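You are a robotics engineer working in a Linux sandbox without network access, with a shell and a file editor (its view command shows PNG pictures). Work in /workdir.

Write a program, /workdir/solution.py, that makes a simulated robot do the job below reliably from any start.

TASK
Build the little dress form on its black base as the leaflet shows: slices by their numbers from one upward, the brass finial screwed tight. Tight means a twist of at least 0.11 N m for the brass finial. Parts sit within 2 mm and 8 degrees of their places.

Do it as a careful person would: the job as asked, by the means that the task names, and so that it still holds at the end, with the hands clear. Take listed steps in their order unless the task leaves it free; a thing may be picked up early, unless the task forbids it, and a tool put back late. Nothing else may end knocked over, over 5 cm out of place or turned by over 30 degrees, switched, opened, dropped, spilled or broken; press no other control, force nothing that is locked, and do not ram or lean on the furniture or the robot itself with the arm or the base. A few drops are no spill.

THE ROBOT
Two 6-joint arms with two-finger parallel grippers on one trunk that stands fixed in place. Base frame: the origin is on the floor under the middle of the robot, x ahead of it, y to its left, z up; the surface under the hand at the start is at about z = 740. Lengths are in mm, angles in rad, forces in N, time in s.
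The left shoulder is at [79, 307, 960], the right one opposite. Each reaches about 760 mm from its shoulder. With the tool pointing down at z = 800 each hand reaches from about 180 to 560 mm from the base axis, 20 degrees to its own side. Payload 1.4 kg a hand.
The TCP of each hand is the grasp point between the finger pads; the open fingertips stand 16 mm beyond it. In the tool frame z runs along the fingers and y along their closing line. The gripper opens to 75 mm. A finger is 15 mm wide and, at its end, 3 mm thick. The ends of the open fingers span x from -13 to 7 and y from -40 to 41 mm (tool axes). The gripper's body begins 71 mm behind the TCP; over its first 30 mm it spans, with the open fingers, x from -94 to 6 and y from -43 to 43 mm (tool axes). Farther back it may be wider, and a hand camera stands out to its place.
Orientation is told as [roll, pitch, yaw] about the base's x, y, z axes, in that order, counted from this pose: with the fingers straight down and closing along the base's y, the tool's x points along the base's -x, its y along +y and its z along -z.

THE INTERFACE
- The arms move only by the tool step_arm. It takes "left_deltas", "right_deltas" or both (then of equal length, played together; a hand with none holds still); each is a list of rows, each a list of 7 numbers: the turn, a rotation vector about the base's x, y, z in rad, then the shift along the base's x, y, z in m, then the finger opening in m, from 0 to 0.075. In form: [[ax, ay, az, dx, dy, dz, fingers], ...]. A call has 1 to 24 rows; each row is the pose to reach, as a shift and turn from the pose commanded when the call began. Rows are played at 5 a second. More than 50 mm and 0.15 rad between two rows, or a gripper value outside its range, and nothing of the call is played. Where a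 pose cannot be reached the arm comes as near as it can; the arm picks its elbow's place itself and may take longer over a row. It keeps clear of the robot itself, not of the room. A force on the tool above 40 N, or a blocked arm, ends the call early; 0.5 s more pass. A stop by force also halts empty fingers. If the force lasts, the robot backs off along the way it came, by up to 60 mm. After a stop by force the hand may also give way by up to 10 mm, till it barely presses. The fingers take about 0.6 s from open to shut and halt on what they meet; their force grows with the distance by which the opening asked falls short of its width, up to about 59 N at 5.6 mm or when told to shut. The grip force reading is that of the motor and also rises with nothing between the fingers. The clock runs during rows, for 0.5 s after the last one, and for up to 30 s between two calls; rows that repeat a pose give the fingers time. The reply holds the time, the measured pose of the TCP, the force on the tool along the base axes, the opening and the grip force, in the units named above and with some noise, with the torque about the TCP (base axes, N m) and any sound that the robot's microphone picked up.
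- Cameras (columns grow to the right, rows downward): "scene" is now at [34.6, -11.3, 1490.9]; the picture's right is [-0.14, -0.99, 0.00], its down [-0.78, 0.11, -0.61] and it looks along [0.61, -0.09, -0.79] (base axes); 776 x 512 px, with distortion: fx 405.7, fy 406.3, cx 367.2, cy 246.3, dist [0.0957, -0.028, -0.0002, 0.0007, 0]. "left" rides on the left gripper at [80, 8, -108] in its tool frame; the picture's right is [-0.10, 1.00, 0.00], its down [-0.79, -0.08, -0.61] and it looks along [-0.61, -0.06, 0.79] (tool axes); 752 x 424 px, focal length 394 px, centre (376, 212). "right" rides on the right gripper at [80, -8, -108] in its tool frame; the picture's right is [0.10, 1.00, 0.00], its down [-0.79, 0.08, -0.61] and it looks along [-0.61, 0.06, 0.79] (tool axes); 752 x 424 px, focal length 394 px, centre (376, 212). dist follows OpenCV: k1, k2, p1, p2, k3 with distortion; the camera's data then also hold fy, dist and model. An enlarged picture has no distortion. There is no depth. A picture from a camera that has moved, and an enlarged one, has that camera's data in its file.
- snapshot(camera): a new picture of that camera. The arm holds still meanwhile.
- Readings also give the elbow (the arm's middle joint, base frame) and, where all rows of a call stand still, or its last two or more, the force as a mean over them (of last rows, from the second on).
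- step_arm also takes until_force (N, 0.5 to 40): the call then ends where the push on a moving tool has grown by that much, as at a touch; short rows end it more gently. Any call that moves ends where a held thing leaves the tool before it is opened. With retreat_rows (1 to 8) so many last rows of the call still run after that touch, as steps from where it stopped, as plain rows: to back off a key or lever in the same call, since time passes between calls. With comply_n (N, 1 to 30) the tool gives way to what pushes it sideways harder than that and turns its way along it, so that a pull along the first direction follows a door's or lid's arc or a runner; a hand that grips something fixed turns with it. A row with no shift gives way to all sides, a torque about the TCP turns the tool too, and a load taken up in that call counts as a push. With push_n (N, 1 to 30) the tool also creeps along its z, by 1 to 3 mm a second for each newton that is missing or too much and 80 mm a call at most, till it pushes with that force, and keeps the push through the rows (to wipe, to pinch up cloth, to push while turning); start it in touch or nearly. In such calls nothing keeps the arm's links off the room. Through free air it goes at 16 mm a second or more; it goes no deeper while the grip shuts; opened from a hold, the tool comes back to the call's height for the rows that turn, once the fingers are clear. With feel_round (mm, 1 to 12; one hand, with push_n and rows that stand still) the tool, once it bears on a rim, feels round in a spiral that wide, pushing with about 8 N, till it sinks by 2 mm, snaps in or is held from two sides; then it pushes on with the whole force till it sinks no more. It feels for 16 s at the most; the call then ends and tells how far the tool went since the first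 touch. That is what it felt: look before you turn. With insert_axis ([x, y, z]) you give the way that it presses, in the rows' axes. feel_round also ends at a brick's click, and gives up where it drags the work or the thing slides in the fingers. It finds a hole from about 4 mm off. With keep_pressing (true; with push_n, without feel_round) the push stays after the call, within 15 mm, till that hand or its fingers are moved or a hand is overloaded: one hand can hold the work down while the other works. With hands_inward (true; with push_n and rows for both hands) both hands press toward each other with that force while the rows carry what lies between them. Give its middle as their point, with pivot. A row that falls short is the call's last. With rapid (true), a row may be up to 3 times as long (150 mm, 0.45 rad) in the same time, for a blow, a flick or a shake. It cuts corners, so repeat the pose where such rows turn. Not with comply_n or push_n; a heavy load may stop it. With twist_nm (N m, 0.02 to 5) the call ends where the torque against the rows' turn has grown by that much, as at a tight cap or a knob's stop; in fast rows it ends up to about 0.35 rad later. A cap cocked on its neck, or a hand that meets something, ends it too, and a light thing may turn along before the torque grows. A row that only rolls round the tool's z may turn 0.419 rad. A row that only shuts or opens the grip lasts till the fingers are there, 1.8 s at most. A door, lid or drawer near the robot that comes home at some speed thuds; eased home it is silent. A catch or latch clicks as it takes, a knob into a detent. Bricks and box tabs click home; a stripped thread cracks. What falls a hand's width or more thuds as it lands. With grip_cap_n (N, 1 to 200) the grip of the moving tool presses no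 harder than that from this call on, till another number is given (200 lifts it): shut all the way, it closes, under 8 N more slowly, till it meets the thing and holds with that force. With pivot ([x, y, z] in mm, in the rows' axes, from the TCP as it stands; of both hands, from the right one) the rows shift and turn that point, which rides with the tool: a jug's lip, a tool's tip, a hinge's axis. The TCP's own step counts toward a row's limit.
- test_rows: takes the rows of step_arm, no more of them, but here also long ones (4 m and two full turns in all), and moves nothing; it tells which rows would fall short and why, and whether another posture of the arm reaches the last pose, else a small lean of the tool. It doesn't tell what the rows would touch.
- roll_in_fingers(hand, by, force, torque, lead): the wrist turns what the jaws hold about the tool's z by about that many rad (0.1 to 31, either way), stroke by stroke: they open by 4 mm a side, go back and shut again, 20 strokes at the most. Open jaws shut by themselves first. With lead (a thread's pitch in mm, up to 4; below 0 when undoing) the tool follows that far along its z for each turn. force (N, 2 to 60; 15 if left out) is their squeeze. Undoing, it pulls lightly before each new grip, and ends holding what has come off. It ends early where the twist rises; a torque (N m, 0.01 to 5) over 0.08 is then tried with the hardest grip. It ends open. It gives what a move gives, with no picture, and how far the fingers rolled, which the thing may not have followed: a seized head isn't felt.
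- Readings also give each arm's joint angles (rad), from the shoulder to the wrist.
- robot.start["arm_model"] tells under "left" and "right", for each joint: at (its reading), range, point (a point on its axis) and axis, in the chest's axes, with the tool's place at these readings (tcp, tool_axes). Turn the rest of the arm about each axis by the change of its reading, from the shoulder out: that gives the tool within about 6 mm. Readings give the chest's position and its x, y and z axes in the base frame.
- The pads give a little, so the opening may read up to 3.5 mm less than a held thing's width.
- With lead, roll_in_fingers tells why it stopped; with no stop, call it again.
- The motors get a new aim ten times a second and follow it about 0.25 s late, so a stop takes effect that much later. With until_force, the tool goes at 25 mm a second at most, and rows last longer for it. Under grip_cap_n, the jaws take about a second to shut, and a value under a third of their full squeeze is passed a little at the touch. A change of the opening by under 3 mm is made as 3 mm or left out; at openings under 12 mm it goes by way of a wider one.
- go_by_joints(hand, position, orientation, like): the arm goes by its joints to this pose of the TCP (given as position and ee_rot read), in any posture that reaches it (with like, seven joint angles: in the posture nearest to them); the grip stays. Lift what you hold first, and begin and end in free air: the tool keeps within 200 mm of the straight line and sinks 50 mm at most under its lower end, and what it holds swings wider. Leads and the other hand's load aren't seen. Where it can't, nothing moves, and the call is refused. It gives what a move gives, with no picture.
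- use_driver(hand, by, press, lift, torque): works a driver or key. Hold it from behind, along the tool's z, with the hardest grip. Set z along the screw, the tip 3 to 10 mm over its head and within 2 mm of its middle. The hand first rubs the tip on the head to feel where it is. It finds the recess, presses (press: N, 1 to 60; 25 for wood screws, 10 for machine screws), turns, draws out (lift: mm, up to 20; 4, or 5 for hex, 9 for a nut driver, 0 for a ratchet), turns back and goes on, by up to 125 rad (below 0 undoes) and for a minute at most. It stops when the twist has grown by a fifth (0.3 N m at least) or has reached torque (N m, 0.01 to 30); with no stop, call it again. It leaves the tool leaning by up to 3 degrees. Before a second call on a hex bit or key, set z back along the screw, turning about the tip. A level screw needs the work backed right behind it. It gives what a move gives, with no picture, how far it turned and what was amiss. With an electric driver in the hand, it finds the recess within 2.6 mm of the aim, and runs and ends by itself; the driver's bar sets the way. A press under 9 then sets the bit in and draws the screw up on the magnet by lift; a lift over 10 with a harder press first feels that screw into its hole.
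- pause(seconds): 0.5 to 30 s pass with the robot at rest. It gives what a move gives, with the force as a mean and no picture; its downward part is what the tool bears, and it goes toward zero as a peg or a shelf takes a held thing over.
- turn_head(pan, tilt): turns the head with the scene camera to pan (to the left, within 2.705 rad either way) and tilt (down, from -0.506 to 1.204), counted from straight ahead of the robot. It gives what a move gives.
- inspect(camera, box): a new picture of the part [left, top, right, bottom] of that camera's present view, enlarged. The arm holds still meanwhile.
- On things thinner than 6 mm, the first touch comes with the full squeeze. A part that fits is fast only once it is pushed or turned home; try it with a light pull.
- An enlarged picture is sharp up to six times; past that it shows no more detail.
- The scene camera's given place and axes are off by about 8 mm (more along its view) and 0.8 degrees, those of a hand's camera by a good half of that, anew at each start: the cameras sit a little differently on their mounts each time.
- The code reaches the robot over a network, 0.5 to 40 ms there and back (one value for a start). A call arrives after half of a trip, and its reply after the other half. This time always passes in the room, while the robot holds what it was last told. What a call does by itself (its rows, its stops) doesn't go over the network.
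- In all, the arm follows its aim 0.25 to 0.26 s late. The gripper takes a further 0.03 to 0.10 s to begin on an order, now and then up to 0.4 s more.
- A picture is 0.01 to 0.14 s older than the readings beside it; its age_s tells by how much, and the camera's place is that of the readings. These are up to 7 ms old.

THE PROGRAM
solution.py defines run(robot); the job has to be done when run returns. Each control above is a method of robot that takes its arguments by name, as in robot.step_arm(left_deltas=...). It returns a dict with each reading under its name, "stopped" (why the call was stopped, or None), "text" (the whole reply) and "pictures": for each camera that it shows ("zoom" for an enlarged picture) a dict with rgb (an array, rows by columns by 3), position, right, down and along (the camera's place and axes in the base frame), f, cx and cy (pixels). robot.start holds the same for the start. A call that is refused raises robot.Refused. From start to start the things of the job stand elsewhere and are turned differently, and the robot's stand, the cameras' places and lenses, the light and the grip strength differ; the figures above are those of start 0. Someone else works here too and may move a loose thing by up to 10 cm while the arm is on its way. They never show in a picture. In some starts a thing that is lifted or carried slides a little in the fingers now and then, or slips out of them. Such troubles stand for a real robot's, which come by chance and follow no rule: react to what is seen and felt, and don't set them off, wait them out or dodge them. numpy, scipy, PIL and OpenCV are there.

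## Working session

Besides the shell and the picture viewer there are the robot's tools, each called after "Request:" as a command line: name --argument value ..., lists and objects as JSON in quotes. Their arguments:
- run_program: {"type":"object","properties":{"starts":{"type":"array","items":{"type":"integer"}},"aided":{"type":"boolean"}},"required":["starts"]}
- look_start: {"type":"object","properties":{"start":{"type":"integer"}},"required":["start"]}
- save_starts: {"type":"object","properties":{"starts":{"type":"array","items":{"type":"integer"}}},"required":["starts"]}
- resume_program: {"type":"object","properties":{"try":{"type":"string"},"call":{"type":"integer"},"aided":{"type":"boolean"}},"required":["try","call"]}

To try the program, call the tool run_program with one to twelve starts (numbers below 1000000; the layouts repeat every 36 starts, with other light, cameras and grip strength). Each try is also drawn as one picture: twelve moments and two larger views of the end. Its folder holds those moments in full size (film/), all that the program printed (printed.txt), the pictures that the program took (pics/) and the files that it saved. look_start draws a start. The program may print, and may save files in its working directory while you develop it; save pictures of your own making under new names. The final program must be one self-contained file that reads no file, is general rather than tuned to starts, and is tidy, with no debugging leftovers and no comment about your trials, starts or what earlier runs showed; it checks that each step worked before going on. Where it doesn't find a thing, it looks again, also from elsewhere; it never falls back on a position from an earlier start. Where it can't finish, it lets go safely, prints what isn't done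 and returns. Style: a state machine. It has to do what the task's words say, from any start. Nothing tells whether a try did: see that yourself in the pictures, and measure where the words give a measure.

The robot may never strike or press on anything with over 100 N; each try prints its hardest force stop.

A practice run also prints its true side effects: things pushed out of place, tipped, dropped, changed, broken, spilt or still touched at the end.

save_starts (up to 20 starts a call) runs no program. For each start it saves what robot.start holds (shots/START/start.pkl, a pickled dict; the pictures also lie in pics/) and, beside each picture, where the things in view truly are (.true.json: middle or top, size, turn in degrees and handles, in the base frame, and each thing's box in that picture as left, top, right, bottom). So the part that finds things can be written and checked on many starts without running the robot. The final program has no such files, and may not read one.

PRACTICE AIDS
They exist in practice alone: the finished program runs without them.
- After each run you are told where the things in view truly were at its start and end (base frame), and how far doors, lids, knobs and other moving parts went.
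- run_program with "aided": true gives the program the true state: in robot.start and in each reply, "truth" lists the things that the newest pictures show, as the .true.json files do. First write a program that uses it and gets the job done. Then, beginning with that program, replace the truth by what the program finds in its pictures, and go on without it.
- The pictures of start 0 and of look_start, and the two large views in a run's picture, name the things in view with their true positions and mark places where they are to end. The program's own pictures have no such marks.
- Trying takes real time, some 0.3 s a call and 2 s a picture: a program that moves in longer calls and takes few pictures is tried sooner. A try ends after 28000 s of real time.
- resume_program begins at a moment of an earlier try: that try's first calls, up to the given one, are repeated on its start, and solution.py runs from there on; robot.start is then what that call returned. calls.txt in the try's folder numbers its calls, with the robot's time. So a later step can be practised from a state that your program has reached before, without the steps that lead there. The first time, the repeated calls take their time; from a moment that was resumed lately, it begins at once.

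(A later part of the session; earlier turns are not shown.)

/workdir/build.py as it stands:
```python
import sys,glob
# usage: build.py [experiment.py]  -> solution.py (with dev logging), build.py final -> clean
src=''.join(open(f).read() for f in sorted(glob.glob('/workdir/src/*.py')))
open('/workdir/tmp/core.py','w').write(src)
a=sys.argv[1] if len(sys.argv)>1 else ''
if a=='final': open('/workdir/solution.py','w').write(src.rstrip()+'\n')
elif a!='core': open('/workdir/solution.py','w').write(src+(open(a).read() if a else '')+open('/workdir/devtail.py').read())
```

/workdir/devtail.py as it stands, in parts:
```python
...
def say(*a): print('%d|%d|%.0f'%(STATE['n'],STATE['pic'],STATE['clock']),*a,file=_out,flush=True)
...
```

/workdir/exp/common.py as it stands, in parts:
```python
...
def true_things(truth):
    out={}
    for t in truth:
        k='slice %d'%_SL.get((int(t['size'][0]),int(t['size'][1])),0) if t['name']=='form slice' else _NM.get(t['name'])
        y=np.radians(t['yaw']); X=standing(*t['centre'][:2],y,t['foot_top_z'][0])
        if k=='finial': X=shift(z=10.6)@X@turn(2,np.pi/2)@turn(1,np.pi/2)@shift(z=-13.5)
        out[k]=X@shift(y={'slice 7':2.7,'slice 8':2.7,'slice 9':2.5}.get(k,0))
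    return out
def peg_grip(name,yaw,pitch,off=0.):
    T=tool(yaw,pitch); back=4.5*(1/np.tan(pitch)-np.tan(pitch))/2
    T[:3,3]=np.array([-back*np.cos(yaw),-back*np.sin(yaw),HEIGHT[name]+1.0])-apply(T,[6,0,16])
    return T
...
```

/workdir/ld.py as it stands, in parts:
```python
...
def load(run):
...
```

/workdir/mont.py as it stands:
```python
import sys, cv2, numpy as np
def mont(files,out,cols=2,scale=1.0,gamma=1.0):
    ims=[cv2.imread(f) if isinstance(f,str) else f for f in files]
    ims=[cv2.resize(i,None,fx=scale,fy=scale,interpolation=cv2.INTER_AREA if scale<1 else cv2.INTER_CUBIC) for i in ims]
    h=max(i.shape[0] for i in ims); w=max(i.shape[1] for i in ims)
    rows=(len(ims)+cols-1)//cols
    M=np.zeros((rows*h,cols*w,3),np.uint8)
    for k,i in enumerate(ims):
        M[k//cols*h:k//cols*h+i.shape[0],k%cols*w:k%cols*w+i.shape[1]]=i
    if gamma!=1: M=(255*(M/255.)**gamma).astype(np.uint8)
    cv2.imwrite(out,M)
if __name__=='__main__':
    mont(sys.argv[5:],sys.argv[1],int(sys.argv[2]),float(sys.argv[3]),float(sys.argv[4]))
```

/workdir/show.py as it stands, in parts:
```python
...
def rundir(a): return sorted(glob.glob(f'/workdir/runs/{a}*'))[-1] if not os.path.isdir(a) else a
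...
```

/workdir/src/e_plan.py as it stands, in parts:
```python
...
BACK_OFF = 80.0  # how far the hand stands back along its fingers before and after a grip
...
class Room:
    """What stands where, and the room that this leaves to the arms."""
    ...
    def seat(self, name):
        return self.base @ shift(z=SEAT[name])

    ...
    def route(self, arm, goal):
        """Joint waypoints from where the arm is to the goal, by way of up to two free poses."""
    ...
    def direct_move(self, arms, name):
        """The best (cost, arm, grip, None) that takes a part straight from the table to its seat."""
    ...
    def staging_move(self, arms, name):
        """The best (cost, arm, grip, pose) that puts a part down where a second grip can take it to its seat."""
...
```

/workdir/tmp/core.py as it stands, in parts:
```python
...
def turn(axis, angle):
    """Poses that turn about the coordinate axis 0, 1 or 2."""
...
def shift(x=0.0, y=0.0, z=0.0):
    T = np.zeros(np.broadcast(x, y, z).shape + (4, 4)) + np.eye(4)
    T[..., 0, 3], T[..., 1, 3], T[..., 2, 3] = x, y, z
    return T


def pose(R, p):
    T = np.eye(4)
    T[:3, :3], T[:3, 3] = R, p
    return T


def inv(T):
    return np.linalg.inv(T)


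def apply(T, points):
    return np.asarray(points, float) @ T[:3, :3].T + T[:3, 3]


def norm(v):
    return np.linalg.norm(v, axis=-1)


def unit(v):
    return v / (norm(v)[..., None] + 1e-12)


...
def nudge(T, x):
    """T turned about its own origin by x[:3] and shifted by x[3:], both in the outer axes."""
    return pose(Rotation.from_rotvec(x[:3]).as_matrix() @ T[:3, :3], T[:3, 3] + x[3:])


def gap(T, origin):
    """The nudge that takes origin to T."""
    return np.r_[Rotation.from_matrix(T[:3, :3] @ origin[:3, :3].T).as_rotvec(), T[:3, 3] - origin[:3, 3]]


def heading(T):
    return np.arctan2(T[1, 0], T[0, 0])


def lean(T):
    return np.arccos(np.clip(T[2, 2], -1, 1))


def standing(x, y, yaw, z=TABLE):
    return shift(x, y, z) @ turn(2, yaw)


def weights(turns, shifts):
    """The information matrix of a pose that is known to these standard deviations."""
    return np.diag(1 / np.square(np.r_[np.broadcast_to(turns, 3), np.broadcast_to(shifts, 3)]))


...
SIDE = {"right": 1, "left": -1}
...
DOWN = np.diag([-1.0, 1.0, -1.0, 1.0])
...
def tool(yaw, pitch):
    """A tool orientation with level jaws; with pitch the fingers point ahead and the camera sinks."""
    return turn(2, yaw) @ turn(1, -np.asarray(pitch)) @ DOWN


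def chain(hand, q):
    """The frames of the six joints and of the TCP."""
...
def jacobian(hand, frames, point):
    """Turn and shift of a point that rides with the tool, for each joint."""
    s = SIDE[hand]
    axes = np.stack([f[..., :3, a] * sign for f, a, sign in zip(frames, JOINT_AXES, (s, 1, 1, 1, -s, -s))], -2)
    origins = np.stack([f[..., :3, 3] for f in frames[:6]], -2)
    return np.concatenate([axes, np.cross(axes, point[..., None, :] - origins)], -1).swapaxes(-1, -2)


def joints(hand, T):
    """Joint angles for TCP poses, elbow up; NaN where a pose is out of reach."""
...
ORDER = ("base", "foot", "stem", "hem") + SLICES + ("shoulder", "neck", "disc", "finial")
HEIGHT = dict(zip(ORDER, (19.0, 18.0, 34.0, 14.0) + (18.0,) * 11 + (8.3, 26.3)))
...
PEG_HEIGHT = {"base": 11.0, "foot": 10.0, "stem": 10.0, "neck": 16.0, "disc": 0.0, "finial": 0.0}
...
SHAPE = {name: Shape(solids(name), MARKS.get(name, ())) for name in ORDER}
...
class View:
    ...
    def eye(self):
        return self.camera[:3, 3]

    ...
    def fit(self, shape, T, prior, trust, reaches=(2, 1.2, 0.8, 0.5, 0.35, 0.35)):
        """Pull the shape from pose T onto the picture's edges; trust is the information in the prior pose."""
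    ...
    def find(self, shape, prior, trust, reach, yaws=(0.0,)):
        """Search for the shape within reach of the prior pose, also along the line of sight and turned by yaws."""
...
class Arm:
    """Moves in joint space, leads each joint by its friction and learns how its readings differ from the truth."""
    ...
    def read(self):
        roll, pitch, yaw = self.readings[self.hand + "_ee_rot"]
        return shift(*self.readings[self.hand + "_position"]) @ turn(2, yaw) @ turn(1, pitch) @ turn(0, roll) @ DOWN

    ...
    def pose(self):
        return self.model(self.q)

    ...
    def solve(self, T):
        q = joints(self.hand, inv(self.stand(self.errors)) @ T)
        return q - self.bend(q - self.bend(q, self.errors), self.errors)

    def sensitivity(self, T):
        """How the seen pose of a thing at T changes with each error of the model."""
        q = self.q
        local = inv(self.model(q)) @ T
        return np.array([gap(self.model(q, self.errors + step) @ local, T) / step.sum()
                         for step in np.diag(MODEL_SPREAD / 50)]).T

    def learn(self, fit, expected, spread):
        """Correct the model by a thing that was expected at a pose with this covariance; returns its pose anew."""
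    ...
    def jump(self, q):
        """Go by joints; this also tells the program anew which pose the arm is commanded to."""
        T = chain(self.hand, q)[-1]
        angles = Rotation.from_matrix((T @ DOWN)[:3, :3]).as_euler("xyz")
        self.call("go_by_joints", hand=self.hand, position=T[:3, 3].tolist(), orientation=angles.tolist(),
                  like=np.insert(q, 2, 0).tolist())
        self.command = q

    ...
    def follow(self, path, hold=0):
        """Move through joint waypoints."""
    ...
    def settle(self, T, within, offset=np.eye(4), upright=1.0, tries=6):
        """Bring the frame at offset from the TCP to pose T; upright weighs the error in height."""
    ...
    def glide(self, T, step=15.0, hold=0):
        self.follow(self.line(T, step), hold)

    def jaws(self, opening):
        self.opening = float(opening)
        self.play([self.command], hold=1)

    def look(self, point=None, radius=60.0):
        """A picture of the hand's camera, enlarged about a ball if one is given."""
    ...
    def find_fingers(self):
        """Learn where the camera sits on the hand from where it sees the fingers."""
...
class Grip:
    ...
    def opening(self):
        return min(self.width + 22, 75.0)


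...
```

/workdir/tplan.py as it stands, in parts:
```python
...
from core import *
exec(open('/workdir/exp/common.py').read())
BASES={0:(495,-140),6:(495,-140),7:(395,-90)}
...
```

```bash
cd /workdir
python3 - <<'E'
s=open('exp/common.py').read()
s=s[:s.index('def peg_grip')]+'''
def sight(arm,name,X,start=None):
    J=arm.sensitivity(X); S=J@arm.doubt@J.T+inv(weights([.006,.006,.03],[1.5,1.5,.8])); reach=3*np.sqrt(np.diag(S)[3:].max())
    v=arm.look(apply(X,SHAPE[name].middle),SHAPE[name].radius+min(reach,60))
    f=v.find(SHAPE[name],X,inv(S),min(reach,35)); d=gap(f.pose,X)
    Y=arm.learn(f,X,S) if f.quality>.5 else X
    say('sight',name,'q %.2f reach %.0f'%(f.quality,reach),np.degrees(d[:3]),d[3:],'after',gap(Y,X)[3:])
    return Y
def near(arm,name,X):
    v=arm.look(apply(X,SHAPE[name].middle),SHAPE[name].radius+3); f=v.find(SHAPE[name],X,weights([.008,.008,.02],1.5),5); d=gap(f.pose,X)
    say('near',name,'q %.2f'%f.quality,np.degrees(d[:3]),d[3:]); return f.pose
def travel(room,arm,T): arm.follow(room.route(arm,arm.solve(T)))
def pick(room,arm,name,grip):
    arm.opening=grip.opening; X=room.loose[name]; G=grip.pose
    travel(room,arm,X@G@shift(z=-BACK_OFF)); Y=sight(arm,name,X)
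    arm.glide(Y@G@shift(z=-28)); Y=sight(arm,name,X)
    arm.glide(shift(z=2)@Y@G,8); Y=near(arm,name,Y); say('settle',arm.settle(Y@G,1.0),gap(Y@G,arm.pose)[3:])
    H=inv(arm.pose)@Y; arm.jaws(0); say('width',arm.width); del room.loose[name]
    arm.glide(shift(z=35)@arm.pose); arm.load=name,H
    v=arm.look(apply(arm.pose@H,SHAPE[name].middle),SHAPE[name].radius); f=v.find(SHAPE[name],arm.pose@H,weights(.06,2.5),5)
    arm.load=name,inv(arm.pose)@f.pose; d=gap(inv(H)@arm.load[1],np.eye(4)); say('inhand q %.2f'%f.quality,np.degrees(d[:3]),d[3:])
def put(room,arm,S):
    name,H=arm.load
    travel(room,arm,shift(z=35)@S@inv(H)); arm.glide(shift(z=6)@S@inv(H)); arm.glide(shift(z=-3)@S@inv(H),3,hold=1); X=arm.pose@H; say('put',gap(X,S))
    arm.jaws(arm.width+20); arm.load=None; arm.glide(shift(z=4)@arm.pose@shift(z=-30)); near(arm,name,X); arm.glide(arm.pose@shift(z=-45)); room.loose[name]=standing(*X[:2,3],heading(X))
def both(arm,low,L):
    name,H=arm.load; X=arm.pose@H
    v=arm.look(X[:3,3],max(SHAPE[name].radius,SHAPE[low].radius)+3)
    f=v.fit(SHAPE[name],X,X,weights(.01,.5),(.8,.5,.35,.35)); arm.load=name,inv(arm.pose)@f.pose; v.covers[-1]=SHAPE[name],f.pose
    g=v.find(SHAPE[low],L,weights([.006,.006,.02],1.5),5); d=gap(inv(g.pose@shift(z=HEIGHT[low]))@f.pose,np.eye(4)); e=gap(g.pose,L)
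    say('both q %.2f %.2f len %.0f'%(f.quality,g.quality,g.length),'rel',np.degrees(d[:3]),d[3:],'low moved',e[3:],'held moved',gap(f.pose,X)[3:],'F',arm.readings[arm.hand+'_wrist_force'])
    return g.pose
def place(room,arm):
    name,H=arm.load; low=ORDER[ORDER.index(name)-1]; B=room.seat(low); top=shift(z=HEIGHT[low]); peg=PEG_HEIGHT.get(low,9)
    T=B@top@shift(z=peg+32)@inv(H); travel(room,arm,shift(*(-25*unit(T[:3,2]*[1,1,0])))@T); L=sight(arm,low,B)
    arm.glide(L@top@shift(z=peg+6)@inv(H)); L=both(arm,low,L)
    for i in range(2):
        n=STATE['n']; say('settle',arm.settle(L@top@shift(z=peg+1.5),.5,arm.load[1],.4),STATE['n']-n); L=both(arm,low,L)
    for z in (peg-3,0,-6):
        arm.glide(L@top@shift(z=z)@inv(arm.load[1]),3,hold=1); L=both(arm,low,L)
    arm.jaws(arm.width+20); H=arm.load[1]; arm.load=None; X=L@top
    arm.glide(shift(z=4)@arm.pose@shift(z=-30)); v=arm.look(X[:3,3],60)
    f=v.find(SHAPE[name],X,weights(.03,3),9); v.covers.append((SHAPE[name],f.pose)); g=v.find(SHAPE[low],L,weights(.01,2),5); d=gap(inv(g.pose@top)@f.pose,np.eye(4))
    say('placed q %.2f %.2f'%(f.quality,g.quality),np.degrees(d[:3]),d[3:],[(t['name'],t['centre'],t['yaw'],t['tilt']) for t in STATE['truth'] or [] if norm(np.array(t['centre'][:2])-B[:2,3])<30][-3:])
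    arm.glide(arm.pose@shift(z=-25)); room.built+=1
def park(room,a): travel(room,a,shift(260,-470*SIDE[a.hand],960)@tool(-.6*SIDE[a.hand],.1))
def setup(robot,b):
    rd=dict(robot.start); arms=[Arm(robot,h,rd) for h in SIDE]; room=Room(); room.base=standing(*b,-np.pi/2)
    for c in [robot.start['truth']]: room.loose.update(true_things(c))
    room.loose.pop('base',0); room.loose.pop(None,0)
    room.fixtures=np.array([[b[0]+260,b[1]+y,10,990] for y in range(-140,200,20)],float)
    room.spots=np.array([[b[0]+x,b[1]+y] for x in range(-120,200,30) for y in range(-400,480,30)],float)
    return room,arms
'''
open('exp/common.py','w').write(s)
E
cat > exp/e1.py <<'E'
exec(open('/workdir/exp/common.py').read())
def run(robot):
    room,arms=setup(robot,(495,-140))
    for a in arms:
        a.jump(joints(a.hand,shift(330,-330*SIDE[a.hand],900)@tool(0,.4))); m=a.mount; say(a.find_fingers(),gap(a.mount,m)[3:]); park(room,a)
    last=None
    for name in ORDER[1:6]:
        while name in room.loose:
            m=room.direct_move(arms,name) or room.staging_move(arms,name); a=m[1]
            say('=====',name,a.hand,np.degrees(heading(m[2].pose@DOWN)),np.degrees(lean(m[2].pose@DOWN)),m[3] is not None)
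            if last and last is not a: park(room,last)
            last=a; pick(room,a,name,m[2])
            place(room,a) if m[3] is None else put(room,a,m[3])
E
python3 build.py exp/e1.py
```

```text
(no output)
```

Request:
run_program --starts '[0]' --aided true

```text
start 0: the program ran to its end; ended at 245 s after 240 calls; force stops 0; side effects: none; picture: runs/009_start0/film.png
truly, at the start (base frame, mm): bun foot middle [355.0, 180.0, 754.0], turned 77.0 degrees; turned stem middle [620.0, -130.0, 762.0], turned 95.0 degrees; hem plate middle [651.0, -12.0, 751.0], turned -91.0 degrees; form slice middle [466.0, -406.0, 753.0], turned -106.0 degrees; form slice middle [369.0, -82.0, 753.0], turned -100.0 degrees; form slice middle [365.0, -382.0, 753.0], turned -70.0 degrees; form slice middle [595.0, 202.0, 753.0], turned 13.0 degrees; form slice middle [478.0, -263.0, 753.0], turned -94.0 degrees; form slice middle [569.0, 67.0, 753.0], turned -72.0 degrees; form slice middle [707.0, -431.0, 753.0], turned -52.0 degrees; form slice middle [465.0, 22.0, 753.0], turned -75.0 degrees; form slice middle [366.0, -201.0, 753.0], turned -61.0 degrees; shoulder piece middle [432.0, 330.0, 753.0], turned 111.0 degrees; form neck middle [544.0, -349.0, 757.0], turned 169.0 degrees; neck disc middle [564.0, -6.0, 744.0], turned -88.0 degrees; brass finial middle [414.0, -568.0, 750.0], turned 67.0 degrees
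truly, at the end (base frame, mm): bun foot middle [495.0, -140.0, 773.0], turned -89.0 degrees; turned stem middle [495.0, -141.0, 799.0], turned -89.0 degrees; hem plate middle [495.0, -141.0, 822.0], turned -88.0 degrees; form slice middle [496.0, -140.0, 838.0], turned -88.0 degrees; form slice middle [497.0, -140.0, 856.0], turned -88.0 degrees; form slice middle [365.0, -382.0, 753.0], turned -70.0 degrees; form slice middle [595.0, 202.0, 753.0], turned 13.0 degrees; form slice middle [478.0, -263.0, 753.0], turned -94.0 degrees; form slice middle [569.0, 67.0, 753.0], turned -72.0 degrees; form slice middle [707.0, -431.0, 753.0], turned -52.0 degrees; form slice middle [465.0, 22.0, 753.0], turned -75.0 degrees; form slice middle [366.0, -201.0, 753.0], turned -61.0 degrees; shoulder piece middle [432.0, 330.0, 753.0], turned 111.0 degrees; form neck middle [544.0, -349.0, 757.0], turned 169.0 degrees; neck disc middle [564.0, -6.0, 744.0], turned -88.0 degrees; form base middle [495.0, -140.0, 755.0], turned -90.0 degrees
```

```bash
cd /workdir; cat $(ls -d runs/* | tail -1)/dev.txt | cut -c1-260
```

```text
2|1|1 True [-6.26 -3.56  4.71]
5|2|6 True [ 3.12  1.43 -2.9 ]
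6|2|10 ===== foot right 0.0 40.00000000000001 True
9|3|16 sight foot q 0.80 reach 94 [ 2.29 -1.36  3.24] [-3.74 11.56  8.69] after [ 0.31  0.23 -0.12]
11|4|18 sight foot q 0.74 reach 7 [-0.34 -0.04  1.59] [1.44 0.65 0.68] after [0.49 0.28 0.11]
13|5|19 near foot q 0.73 [-0.16  0.05 -0.  ] [-0.   -1.02 -0.3 ]
19|5|25 settle 0.8053281683758066 [-0.5  -0.41 -0.39]
20|5|26 width 10.6
22|6|27 inhand q 0.71 [-0.16  0.19 -0.77] [-0.54 -0.44  0.27]
25|6|33 put [ 0.    0.    0.   -0.02  0.57  0.36]
28|7|35 near foot q 0.76 [-0.68 -0.14  0.18] [ 1.59 -0.34  1.31]
29|7|36 ===== foot right 69.5 40.00000000000001 False
31|8|40 sight foot q 0.76 reach 7 [ 0.15  0.06 -0.01] [ 2.08  0.44 -0.38] after [ 1.09  0.04 -0.08]
33|9|42 sight foot q 0.74 reach 6 [0.11 0.06 0.05] [-1.    2.49  0.72] after [-0.83  1.41  0.23]
35|10|43 near foot q 0.71 [ 0.08 -0.05  0.11] [ 0.55 -0.05 -0.41]
41|10|49 settle 1.691917628897252 [-0.63 -1.   -1.2 ]
42|10|50 width 20.1
44|11|51 inhand q 0.72 [ 0.07 -0.19 -0.24] [ 0.7  -0.42  0.03]
47|12|59 sight base q 0.73 reach 16 [-1.89  0.86  0.05] [ -3.56 -11.75  -0.33] after [ 0.48 -2.71 -0.38]
49|13|60 both q 0.64 0.70 len 209 rel [-1.14 -0.12 -0.17] [ 2.41 -7.04 13.5 ] low moved [ 0.51  0.4  -0.77] held moved [-0.03  0.09  0.01] F [-8.6, -3.3, 2.1]
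55|13|66 settle 1.0622430563856027 6
56|14|66 both q 0.67 0.76 len 234 rel [-0.04  0.17  0.29] [-0.72  1.82 13.56] low moved [-0.88 -0.54 -0.55] held moved [-0.06  0.06  0.05] F [-5.7, -2.8, 1.0]
62|14|71 settle 1.9098706154373934 6
63|15|71 both q 0.65 0.75 len 210 rel [-0.77  0.19 -0.31] [ 1.13 -1.82 11.85] low moved [0.29 0.16 0.16] held moved [-0.01  0.01  0.02] F [-8.0, -3.4, 0.5]
65|16|73 both q 0.64 0.77 len 209 rel [-0.66  0.24  0.09] [ 0.51 -0.87  9.01] low moved [-1.17  2.29 -0.46] held moved [ 0.   -0.02 -0.01] F [1.0, 0.4, 3.5]
67|17|74 both q 0.68 0.80 len 224 rel [-0.35 -0.03  0.32] [ 0.25 -0.18  0.78] low moved [0.26 0.14 0.2 ] held moved [ 0.01 -0.01 -0.01] F [0.0, 0.2, 4.7]
69|18|76 both q 0.68 0.79 len 223 rel [-0.19 -0.07  0.37] [0.43 0.54 0.42] low moved [-0.5   0.21 -0.03] held moved [-0.01  0.03 -0.01] F [-0.5, -0.1, 7.9]
72|19|78 placed q 0.69 0.81 [-0.31  0.18  0.38] [0.25 0.38 0.35] [('bun foot', [495.0, -140.0, 773.0], -90.0, 0)]
73|19|79 ===== stem right -69.5 40.00000000000001 True
75|20|82 sight stem q 0.86 reach 8 [0.09 0.06 0.26] [ 0.73 -0.85 -2.05] after [ 0.56 -0.31 -0.37]
77|21|84 sight stem q 0.78 reach 6 [ 0.15 -0.07  0.56] [-0.07  2.29 -0.52] after [-0.12  1.3  -0.25]
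79|22|85 near stem q 0.80 [-0.13 -0.05 -0.03] [ 0.77 -1.56  0.37]
85|22|91 settle 0.5561092554684792 [ 0.38  0.07 -0.35]
86|22|92 width 20.1
88|23|93 inhand q 0.77 [0.01 0.05 0.2 ] [ 0.    0.51 -0.47]
91|23|100 put [ 0.01 -0.    0.    0.69  1.7  -0.45]
94|24|103 near stem q 0.82 [-0.01  0.88  0.1 ] [0.04 3.73 2.41]
95|24|104 ===== stem right 69.5 40.00000000000001 False
98|25|111 sight stem q 0.77 reach 9 [ 0.18 -0.44 -0.21] [ 2.82 -0.28  4.11] after [ 0.57 -0.41  0.72]
100|26|112 sight stem q 0.83 reach 6 [ 0.1   0.36 -0.27] [ 0.4   2.46 -1.32] after [ 0.44  1.49 -0.66]
102|27|114 near stem q 0.79 [-0.22  0.17  0.05] [-0.31 -0.46  0.  ]
106|27|118 settle 0.9693986803441736 [-0.8  -0.19  0.2 ]
107|27|119 width 30.8
109|28|120 inhand q 0.73 [-3.85 -4.02  1.26] [-1.16 -0.32  0.75]
111|29|126 sight foot q 0.74 reach 5 [ 0.04 -0.04  0.41] [-0.75  0.27 -0.21] after [-0.54  0.18 -0.06]
113|30|127 both q 0.73 0.73 len 85 rel [-1.27 -0.54 -0.08] [ 1.14 -8.72 10.93] low moved [ 0.4  -2.41 -0.21] held moved [-0.06  0.26  0.02] F [-7.2, -2.8, 1.2]
119|30|132 settle 0.8514975833879372 6
120|31|132 both q 0.72 0.68 len 98 rel [-0.68  0.04  0.13] [-0.08  0.25 11.98] low moved [-0.79 -0.05 -1.16] held moved [0.02 0.19 0.03] F [-6.0, -2.8, 0.8]
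120|31|132 settle 0.5796811849355658 0
121|32|132 both q 0.72 0.66 len 98 rel [-0.73  0.06  0.21] [-0.1   0.26 11.97] low moved [-0.01  0.01  0.01] held moved [-0.02  0.02  0.01] F [-6.0, -2.8, 0.8]
123|33|134 both q 0.72 0.66 len 79 rel [-0.1   0.16  0.39] [ 0.08 -0.44  6.2 ] low moved [-1.    1.81  0.25] held moved [0.11 0.02 0.01] F [0.1, -0.6, 3.3]
125|34|135 both q 0.69 0.72 len 116 rel [-0.04  0.19  0.43] [ 0.31 -0.53 -0.13] low moved [0.11 0.27 0.22] held moved [ 0.1   0.02 -0.02] F [0.8, 0.5, 3.4]
127|35|136 both q 0.70 0.76 len 118 rel [-0.34  0.22  0.27] [ 0.3  -0.02 -1.02] low moved [-0.1  -0.06 -0.17] held moved [-0.39  0.28  0.03] F [-2.0, -1.3, 5.4]
130|36|139 placed q 0.75 0.69 [-0.3  -0.12  0.82] [-0.23 -0.12 -0.56] [('bun foot', [495.0, -140.0, 773.0], -90.0, 0), ('turned stem', [495.0, -140.0, 799.0], -90.0, 0)]
131|36|140 ===== hem left 69.5 46.0 False
134|37|150 sight hem q 0.63 reach 111 [-4.81 -1.9   0.86] [ 5.93 -9.06  7.64] after [-0.33 -0.17 -0.16]
136|38|151 sight hem q 0.75 reach 8 [-0.75  0.63 -1.65] [-0.15 -1.87  1.3 ] after [-0.32 -0.92  0.24]
138|39|153 near hem q 0.76 [ 0.18  0.24 -0.01] [-1.68 -0.86 -0.16]
144|39|158 settle 1.999216279907536 [-1.22  0.46 -1.42]
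145|39|160 width 20.1
147|40|161 inhand q 0.75 [-0.08  0.01  0.01] [-0.38 -0.13  0.33]
149|41|164 sight stem q 0.73 reach 9 [ 0.43 -0.18  0.85] [-1.85 -0.73  5.93] after [-1.09 -0.26  0.74]
151|42|165 both q 0.73 0.60 len 332 rel [-0.83  0.43 -0.97] [-1.2  -4.4  12.14] low moved [-0.05  1.58 -2.39] held moved [-0.09  0.    0.05] F [-9.2, 9.8, -1.6]
157|42|171 settle 0.5636291435083021 6
158|43|171 both q 0.73 0.59 len 332 rel [-0.02  0.16 -0.07] [-2.92 -0.02 10.46] low moved [ 0.1  -2.38  0.84] held moved [-0.09  0.06  0.02] F [-8.3, 8.8, 0.3]
161|43|174 settle 0.4637892819687174 3
162|44|174 both q 0.74 0.63 len 336 rel [-0.41 -0.15 -0.7 ] [-0.03 -0.28 11.76] low moved [ 0.21  0.21 -0.31] held moved [ 0.   -0.03 -0.01] F [-6.2, 6.5, -0.3]
164|45|175 both q 0.73 0.61 len 320 rel [-0.03 -0.5  -0.92] [ 0.25 -0.06  9.69] low moved [-1.6  -1.9  -0.38] held moved [-0.06  0.04  0.03] F [0.6, 0.8, 3.3]
166|46|177 both q 0.74 0.55 len 299 rel [-0.12 -0.21 -0.74] [0.74 2.04 3.78] low moved [-0.97 -0.49  0.47] held moved [ 0.08 -0.03 -0.02] F [-3.3, 5.4, 2.0]
168|47|178 both q 0.71 0.63 len 231 rel [ 0.27 -0.59 -0.68] [ 0.81  2.29 -0.37] low moved [-0.36 -0.41 -0.36] held moved [ 0.03 -0.   -0.01] F [0.4, -0.1, 2.8]
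171|48|181 placed q 0.62 0.67 [ 0.39 -0.89  1.03] [ 0.7   1.5  -0.27] [('bun foot', [495.0, -140.0, 773.0], -89.0, 0), ('turned stem', [494.0, -141.0, 799.0], -89.0, 0), ('hem plate', [494.0, -141.0, 822.0], -88.0, 0)]
172|48|182 ===== slice 1 right 69.5 34.00000000000001 False
176|49|192 sight slice 1 q 0.95 reach 6 [ 0.19  0.1  -0.03] [-1.75  2.68  0.01] after [-0.77  1.54 -0.01]
178|50|194 sight slice 1 q 0.95 reach 6 [ 0.01  0.11 -0.13] [-1.52 -1.93 -0.38] after [-1.   -1.51 -0.16]
180|51|195 near slice 1 q 0.85 [-0.04 -0.02 -0.09] [-0.39 -0.2  -0.12]
186|51|200 settle 1.2567688354189337 [-1.17  0.45  0.01]
187|51|202 width 20.1
189|52|203 inhand q 0.90 [-0.05  0.15  0.18] [-0.56 -0.07 -0.21]
191|53|207 sight hem q 0.73 reach 5 [-0.1   0.11  1.65] [-2.39 -1.22 -1.37] after [-1.66 -0.85 -0.65]
193|54|209 both q 0.88 0.60 len 228 rel [-0.88 -0.48 -0.45] [-0.1  -6.04 10.72] low moved [ 1.43 -1.56  0.36] held moved [-0.06  0.01  0.02] F [-8.0, -2.5, -0.4]
199|54|214 settle 1.0621047008165923 6
200|55|214 both q 0.88 0.72 len 205 rel [-0.24 -0.51 -0.23] [-0.18  0.24 10.18] low moved [-0.93 -0.89 -0.23] held moved [-0.02 -0.01  0.01] F [-8.6, -4.9, -1.3]
200|55|214 settle 0.5186094128194677 0
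201|56|214 both q 0.88 0.69 len 206 rel [-0.2  -0.53 -0.04] [ 0.1  -0.46  9.85] low moved [0.66 0.3  0.32] held moved [-0.   -0.01 -0.01] F [-8.6, -4.9, -1.3]
203|57|216 both q 0.89 0.68 len 208 rel [ 0.05 -0.2  -0.09] [-0.58  0.29  8.63] low moved [-0.47  0.19 -0.39] held moved [0.01 0.   0.  ] F [0.7, 0.5, 3.2]
205|58|217 both q 0.90 0.64 len 234 rel [ 0.06  0.04 -0.28] [-0.72 -0.67  0.06] low moved [ 0.68 -0.09  0.76] held moved [ 0.01 -0.01  0.01] F [0.6, 1.4, 2.9]
207|59|218 both q 0.89 0.60 len 230 rel [ 0.08  0.04 -0.73] [-0.72 -0.37 -1.37] low moved [-0.14  0.14 -0.2 ] held moved [ 0.07 -0.01 -0.04] F [-0.2, 1.7, 6.1]
210|60|221 placed q 0.92 0.68 [-0.03  0.11 -0.49] [-1.82 -2.56  0.65] [('turned stem', [495.0, -141.0, 799.0], -89.0, 0), ('hem plate', [494.0, -141.0, 822.0], -88.0, 0), ('form slice', [496.0, -141.0, 838.0], -88.0, 0)]
211|60|222 ===== slice 2 right 69.5 34.00000000000001 False
213|61|224 sight slice 2 q 0.94 reach 6 [-0.39  0.79  0.02] [-5.8  -2.53 -1.93] after [-2.92 -0.67 -0.61]
215|62|226 sight slice 2 q 0.93 reach 5 [-0.07  0.12 -0.47] [-0.93 -1.72 -0.69] after [-0.51 -1.07 -0.36]
217|63|227 near slice 2 q 0.88 [-0.01  0.03 -0.19] [-0.06  0.5   0.  ]
218|63|228 settle 0.5469928082187603 [-0.21  0.16 -0.44]
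219|63|229 width 20.1
221|64|230 inhand q 0.89 [-0.02  0.16  0.06] [-0.23 -0.08  0.21]
223|65|233 sight slice 1 q 0.92 reach 5 [-0.09  0.01  1.14] [-0.36 -2.85 -0.15] after [-0.08 -2.32 -0.05]
225|66|234 both q 0.87 0.92 len 188 rel [-0.6  -0.37 -0.53] [ 2.46 -4.93 12.46] low moved [ 0.61  0.59 -0.01] held moved [-0.12  0.03  0.07] F [-7.1, -2.7, -0.6]
228|66|237 settle 0.23116766205683748 3
229|67|237 both q 0.88 0.93 len 179 rel [-0.03  0.02  0.05] [-0.44  0.06 10.49] low moved [-0.17 -0.25 -0.24] held moved [-0.02  0.01  0.  ] F [-8.5, -4.1, -0.8]
229|67|237 settle 0.4502530544574376 0
230|68|237 both q 0.88 0.94 len 179 rel [0.02 0.02 0.1 ] [-0.43  0.   10.54] low moved [ 0.03  0.01 -0.04] held moved [-0.01  0.    0.01] F [-8.5, -4.1, -0.8]
232|69|239 both q 0.88 0.93 len 188 rel [-0.11 -0.12  0.23] [-0.27  0.07  7.41] low moved [-0.28 -0.13 -0.24] held moved [-0.03  0.    0.01] F [0.5, 0.8, 3.3]
234|70|240 both q 0.89 0.95 len 240 rel [-0.12 -0.18  0.14] [-0.26  0.16  1.  ] low moved [-0.    0.22  0.13] held moved [0.   0.   0.01] F [-0.1, 1.0, 3.9]
236|71|242 both q 0.84 0.86 len 240 rel [-0.17  0.03  0.19] [-0.21  0.44  0.04] low moved [ 0.99  0.31 -0.22] held moved [ 0.2  -0.04 -0.07] F [2.4, 1.6, 7.3]
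239|72|244 placed q 0.83 0.73 [0.6  0.08 0.02] [ 0.18  0.75 -0.6 ] [('hem plate', [495.0, -141.0, 822.0], -88.0, 0), ('form slice', [496.0, -140.0, 838.0], -88.0, 0), ('form slice', [497.0, -140.0, 856.0], -88.0, 0)]
240|72|245 real 246 cpu 15
```

```bash
cd /workdir
python3 show.py 009 10 14 28 31 39 43 55 67 c=2
```

```text
(no output)
```

View /workdir/tmp/m1.png

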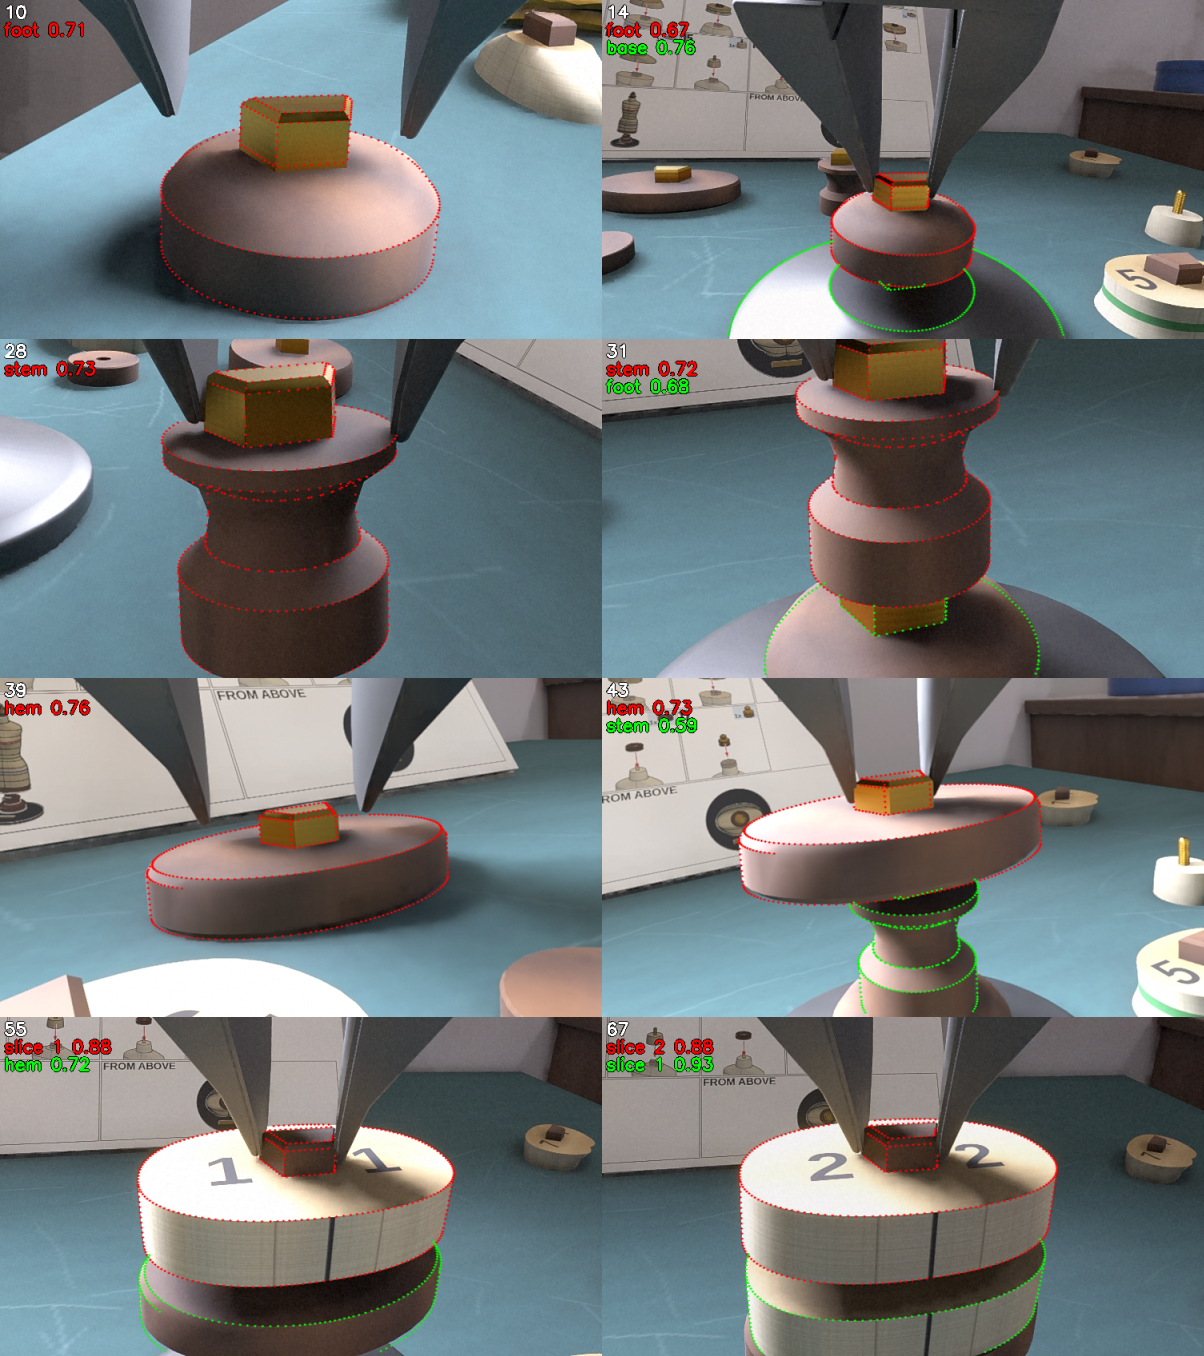

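```bash
cd /workdir; cat > jlog.py <<'E'
import sys,pickle; sys.path.insert(0,'/workdir/tmp')
from core import *
from show import rundir
np.set_printoptions(precision=1,suppress=True,linewidth=200)
def rd(r,h):
    a=r[h+'_ee_rot']; return shift(*r[h+'_position'])@turn(2,a[2])@turn(1,a[1])@turn(0,a[0])@DOWN
def steps(run):
    L,F=pickle.load(open(rundir(run)+'/log.pkl','rb')); C={}; Q={}; out=[]
    for e in L:
        a=e['args']; r=e['r']
        if e['name']=='go_by_joints':
            h=a['hand']; o=a['orientation']; C[h]=shift(*a['position'])@turn(2,o[2])@turn(1,o[1])@turn(0,o[0])@DOWN
        if e['name']=='step_arm':
            h=list(a)[0].split('_')[0]; rows=np.array(a[h+'_deltas']); P=[C[h]]+[nudge(C[h],x[:6]*[1,1,1,1e3,1e3,1e3]) for x in rows]; C[h]=P[-1]
            out.append(dict(n=e['n'],h=h,c=joints(h,np.array(P)),q0=Q[h],q=joints(h,rd(r,h)),w=r[h+'_opening'],g=r[h+'_gripper_force']))
        if 'left_position' in r: Q={h:joints(h,rd(r,h)) for h in SIDE}
    return out
if __name__=='__main__':
    S=sum([steps(r) for r in sys.argv[1:]],[])
    for j in range(6):
      for sg in (1,-1):
        D=[]
        for s in S:
            c=s['c']; v=(c[-1,j]-c[-2,j])
            if (s['q'][j]-s['q0'][j])*sg>.004 and v*sg>=0 and (c[-1,j]-s['q'][j])*sg>0:
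                F=chain(s['h'],s['q']); lever=jacobian(s['h'],F,F[5][:3,3]-60*F[5][:3,2])[5,j]
                D.append(((c[-1,j]-s['q'][j])*1e3,1,lever/100,v*1e3/10,(s['q'][j]-s['q0'][j])*sg>.02,s['h']=='left'))
        D=np.array(D,float); x=np.linalg.lstsq(D[:,1:],D[:,0],rcond=None)[0]
        print(j,sg,len(D),'mean %.1f sd %.1f'%(D[:,0].mean(),D[:,0].std()),'const,lever/100,v/10,big,left',x,'res %.1f'%(D[:,0]-D[:,1:]@x).std(),'lever',D[:,2].mean().round(1))
    for s in S:
        if 47<s['n']<63 or 190<s['n']<200: print(s['n'],len(s['c'])-1,'dc',(s['c'][-1]-s['c'][0])*1e3,'dq',(s['q']-s['q0'])*1e3,'gap',(s['c'][-1]-s['q'])*1e3)
E
python3 jlog.py 009
```

```text
0 1 34 mean 6.8 sd 2.7 const,lever/100,v/10,big,left [ 7.9  0.  -0.8  0.8 -2.4] res 2.1 lever 0.0
0 -1 25 mean -7.3 sd 2.3 const,lever/100,v/10,big,left [-9.1  0.  -0.1  1.   3. ] res 1.9 lever 0.0
1 1 57 mean 27.4 sd 4.9 const,lever/100,v/10,big,left [ 6.  -4.7 -0.2  0.5 -2.5] res 4.0 lever -4.7
1 -1 30 mean -34.3 sd 7.5 const,lever/100,v/10,big,left [ 6.8  8.5 -1.1 -7.   0.2] res 3.3 lever -4.4
2 1 39 mean 15.4 sd 5.3 const,lever/100,v/10,big,left [11.2 -1.8  1.1 -3.2 -2.6] res 5.0 lever -2.8
2 -1 51 mean -24.3 sd 7.2 const,lever/100,v/10,big,left [-8.3  3.8  1.8 -3.6  1.6] res 5.4 lever -3.0
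3 1 51 mean 25.4 sd 8.5 const,lever/100,v/10,big,left [17.7 -3.3  2.6  2.5 -5. ] res 5.7 lever -0.6
3 -1 63 mean -28.9 sd 7.0 const,lever/100,v/10,big,left [-25.9   5.5   2.5   3.7   7.5] res 5.7 lever -0.6
4 1 39 mean 18.7 sd 6.4 const,lever/100,v/10,big,left [13.8  3.3  2.3  1.2  6.6] res 3.4 lever 0.1
4 -1 26 mean -18.1 sd 7.3 const,lever/100,v/10,big,left [-11.7  -8.2   3.3  -1.2  -4.6] res 3.0 lever -0.0
5 1 44 mean 15.4 sd 6.2 const,lever/100,v/10,big,left [10.6  0.   1.9  0.5  3.4] res 2.8 lever 0.0
5 -1 34 mean -16.2 sd 7.9 const,lever/100,v/10,big,left [-11.5  -0.    2.4   0.5   0.2] res 2.4 lever 0.0
48 3 dc [-55.1 154.5 -69.8 -64.6  -7.5 -85. ] dq [-53.2  94.  -30.5 -58.9   6.1 -47.5] gap [ -9.4  21.9 -24.7 -36.3  10.5 -15.9]
50 2 dc [ -0.   14.5  -9.4 -18.5   5.6   0. ] dq [ -1.2  12.9  -7.  -26.8  -1.4  -2.7] gap [ -8.2  23.5 -27.1 -27.9  17.6 -13.2]
51 2 dc [  0.   -0.    0.   -1.2   0.  -11.5] dq [  0.6   1.1  -0.8  -6.6   1.2 -11.5] gap [ -8.7  22.4 -26.4 -22.5  16.4 -13.1]
52 2 dc [-0.   0.   0.  40.2  0.  -0.8] dq [ 0.   0.2 -0.5  1.7  1.6  0.7] gap [ -8.8  22.3 -25.8  16.   14.7 -14.6]
53 2 dc [ 0.  -0.  -0.   2.6  0.   0. ] dq [-0.4  0.4 -0.6  0.  -0.2 -0.4] gap [ -8.3  21.9 -25.2  18.6  15.  -14.2]
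54 2 dc [-0.   0.   0.   3.4  0.  26.1] dq [-0.2  1.2 -6.4  9.2 -0.3  1.6] gap [ -8.1  20.6 -18.8  12.8  15.3  10.3]
55 2 dc [ 0.  -0.  -0.   5.9  0.   4.3] dq [-0.1  0.1 -0.2  0.5  0.5  0.9] gap [ -8.   20.6 -18.6  18.2  14.8  13.7]
57 2 dc [-0.   0.  -0.   7.4  0.   3. ] dq [-0.8 -0.7  1.3 -1.9 -1.6  1.9] gap [ -7.2  21.2 -19.9  27.6  16.4  14.8]
58 2 dc [-0.   0.  -0.   6.   0.   1.3] dq [-0.3  0.8 -1.1  7.5  1.6  4.5] gap [ -7.   20.4 -18.8  26.1  14.8  11.5]
59 2 dc [ 0.  -0.  -0.   1.1  0.   4.5] dq [-0.3  0.1 -0.2 -0.1 -0.2 -0.3] gap [ -6.6  20.3 -18.6  27.2  14.9  16.4]
60 2 dc [ 0.  -0.   0.   1.3  0.   5.6] dq [ 0.5  1.  -1.5 15.2  0.1 13.9] gap [ -7.1  19.3 -17.1  13.3  14.8   8.1]
61 2 dc [  0.    0.   -0.  -42.1   0.  -24.4] dq [-0.5 -0.6  0.4 -2.1 -0.6 -6.8] gap [ -6.6  19.9 -17.5 -26.7  15.4  -9.6]
62 2 dc [-0.  -0.   0.  -6.1  0.   0. ] dq [-0.2  0.5 -0.9  0.3 -0.1 -0.2] gap [ -6.4  19.4 -16.6 -33.1  15.6  -9.4]
192 3 dc [ -59.2   75.6    4.7 -146.1  -55.1  -92.6] dq [-47.1  78.4  -5.9 -75.9 -13.9 -52.3] gap [ -8.4  20.5 -22.9 -31.7 -15.1 -15.8]
194 2 dc [ -4.2   5.    0.  -22.2   0.   -7. ] dq [ -3.8   3.1  -1.5 -18.8  -4.7 -11.1] gap [ -8.9  22.4 -21.3 -35.1 -10.3 -11.7]
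195 2 dc [ 0.   2.1 -0.  -1.5 26.4  0. ] dq [  0.6   0.7  -1.5 -10.5   4.2   2.1] gap [ -9.4  23.8 -19.8 -26.1  11.9 -13.8]
196 2 dc [ 0.   2.   0.  48.   3.4  0. ] dq [-0.5  2.9  0.2  5.4 -0.9 -1.4] gap [ -8.9  22.9 -20.1  16.5  16.1 -12.4]
197 2 dc [-0.   0.  -0.   0.  -0.  -9.6] dq [-0.   0.9 -2.1  1.2  3.7 -5.7] gap [ -8.9  22.  -18.   15.2  12.4 -16.3]
198 2 dc [ 0.  -0.   0.   2.6  0.  30.9] dq [-0.6  0.6 -1.4  1.7 -0.7  3.2] gap [ -8.4  21.4 -16.6  16.2  13.1  11.4]
199 2 dc [0.  0.  0.  2.6 0.  5.5] dq [-0.4  0.9 -0.5  6.1 -0.2  2.8] gap [ -7.9  20.5 -16.1  12.7  13.3  14.1]
```

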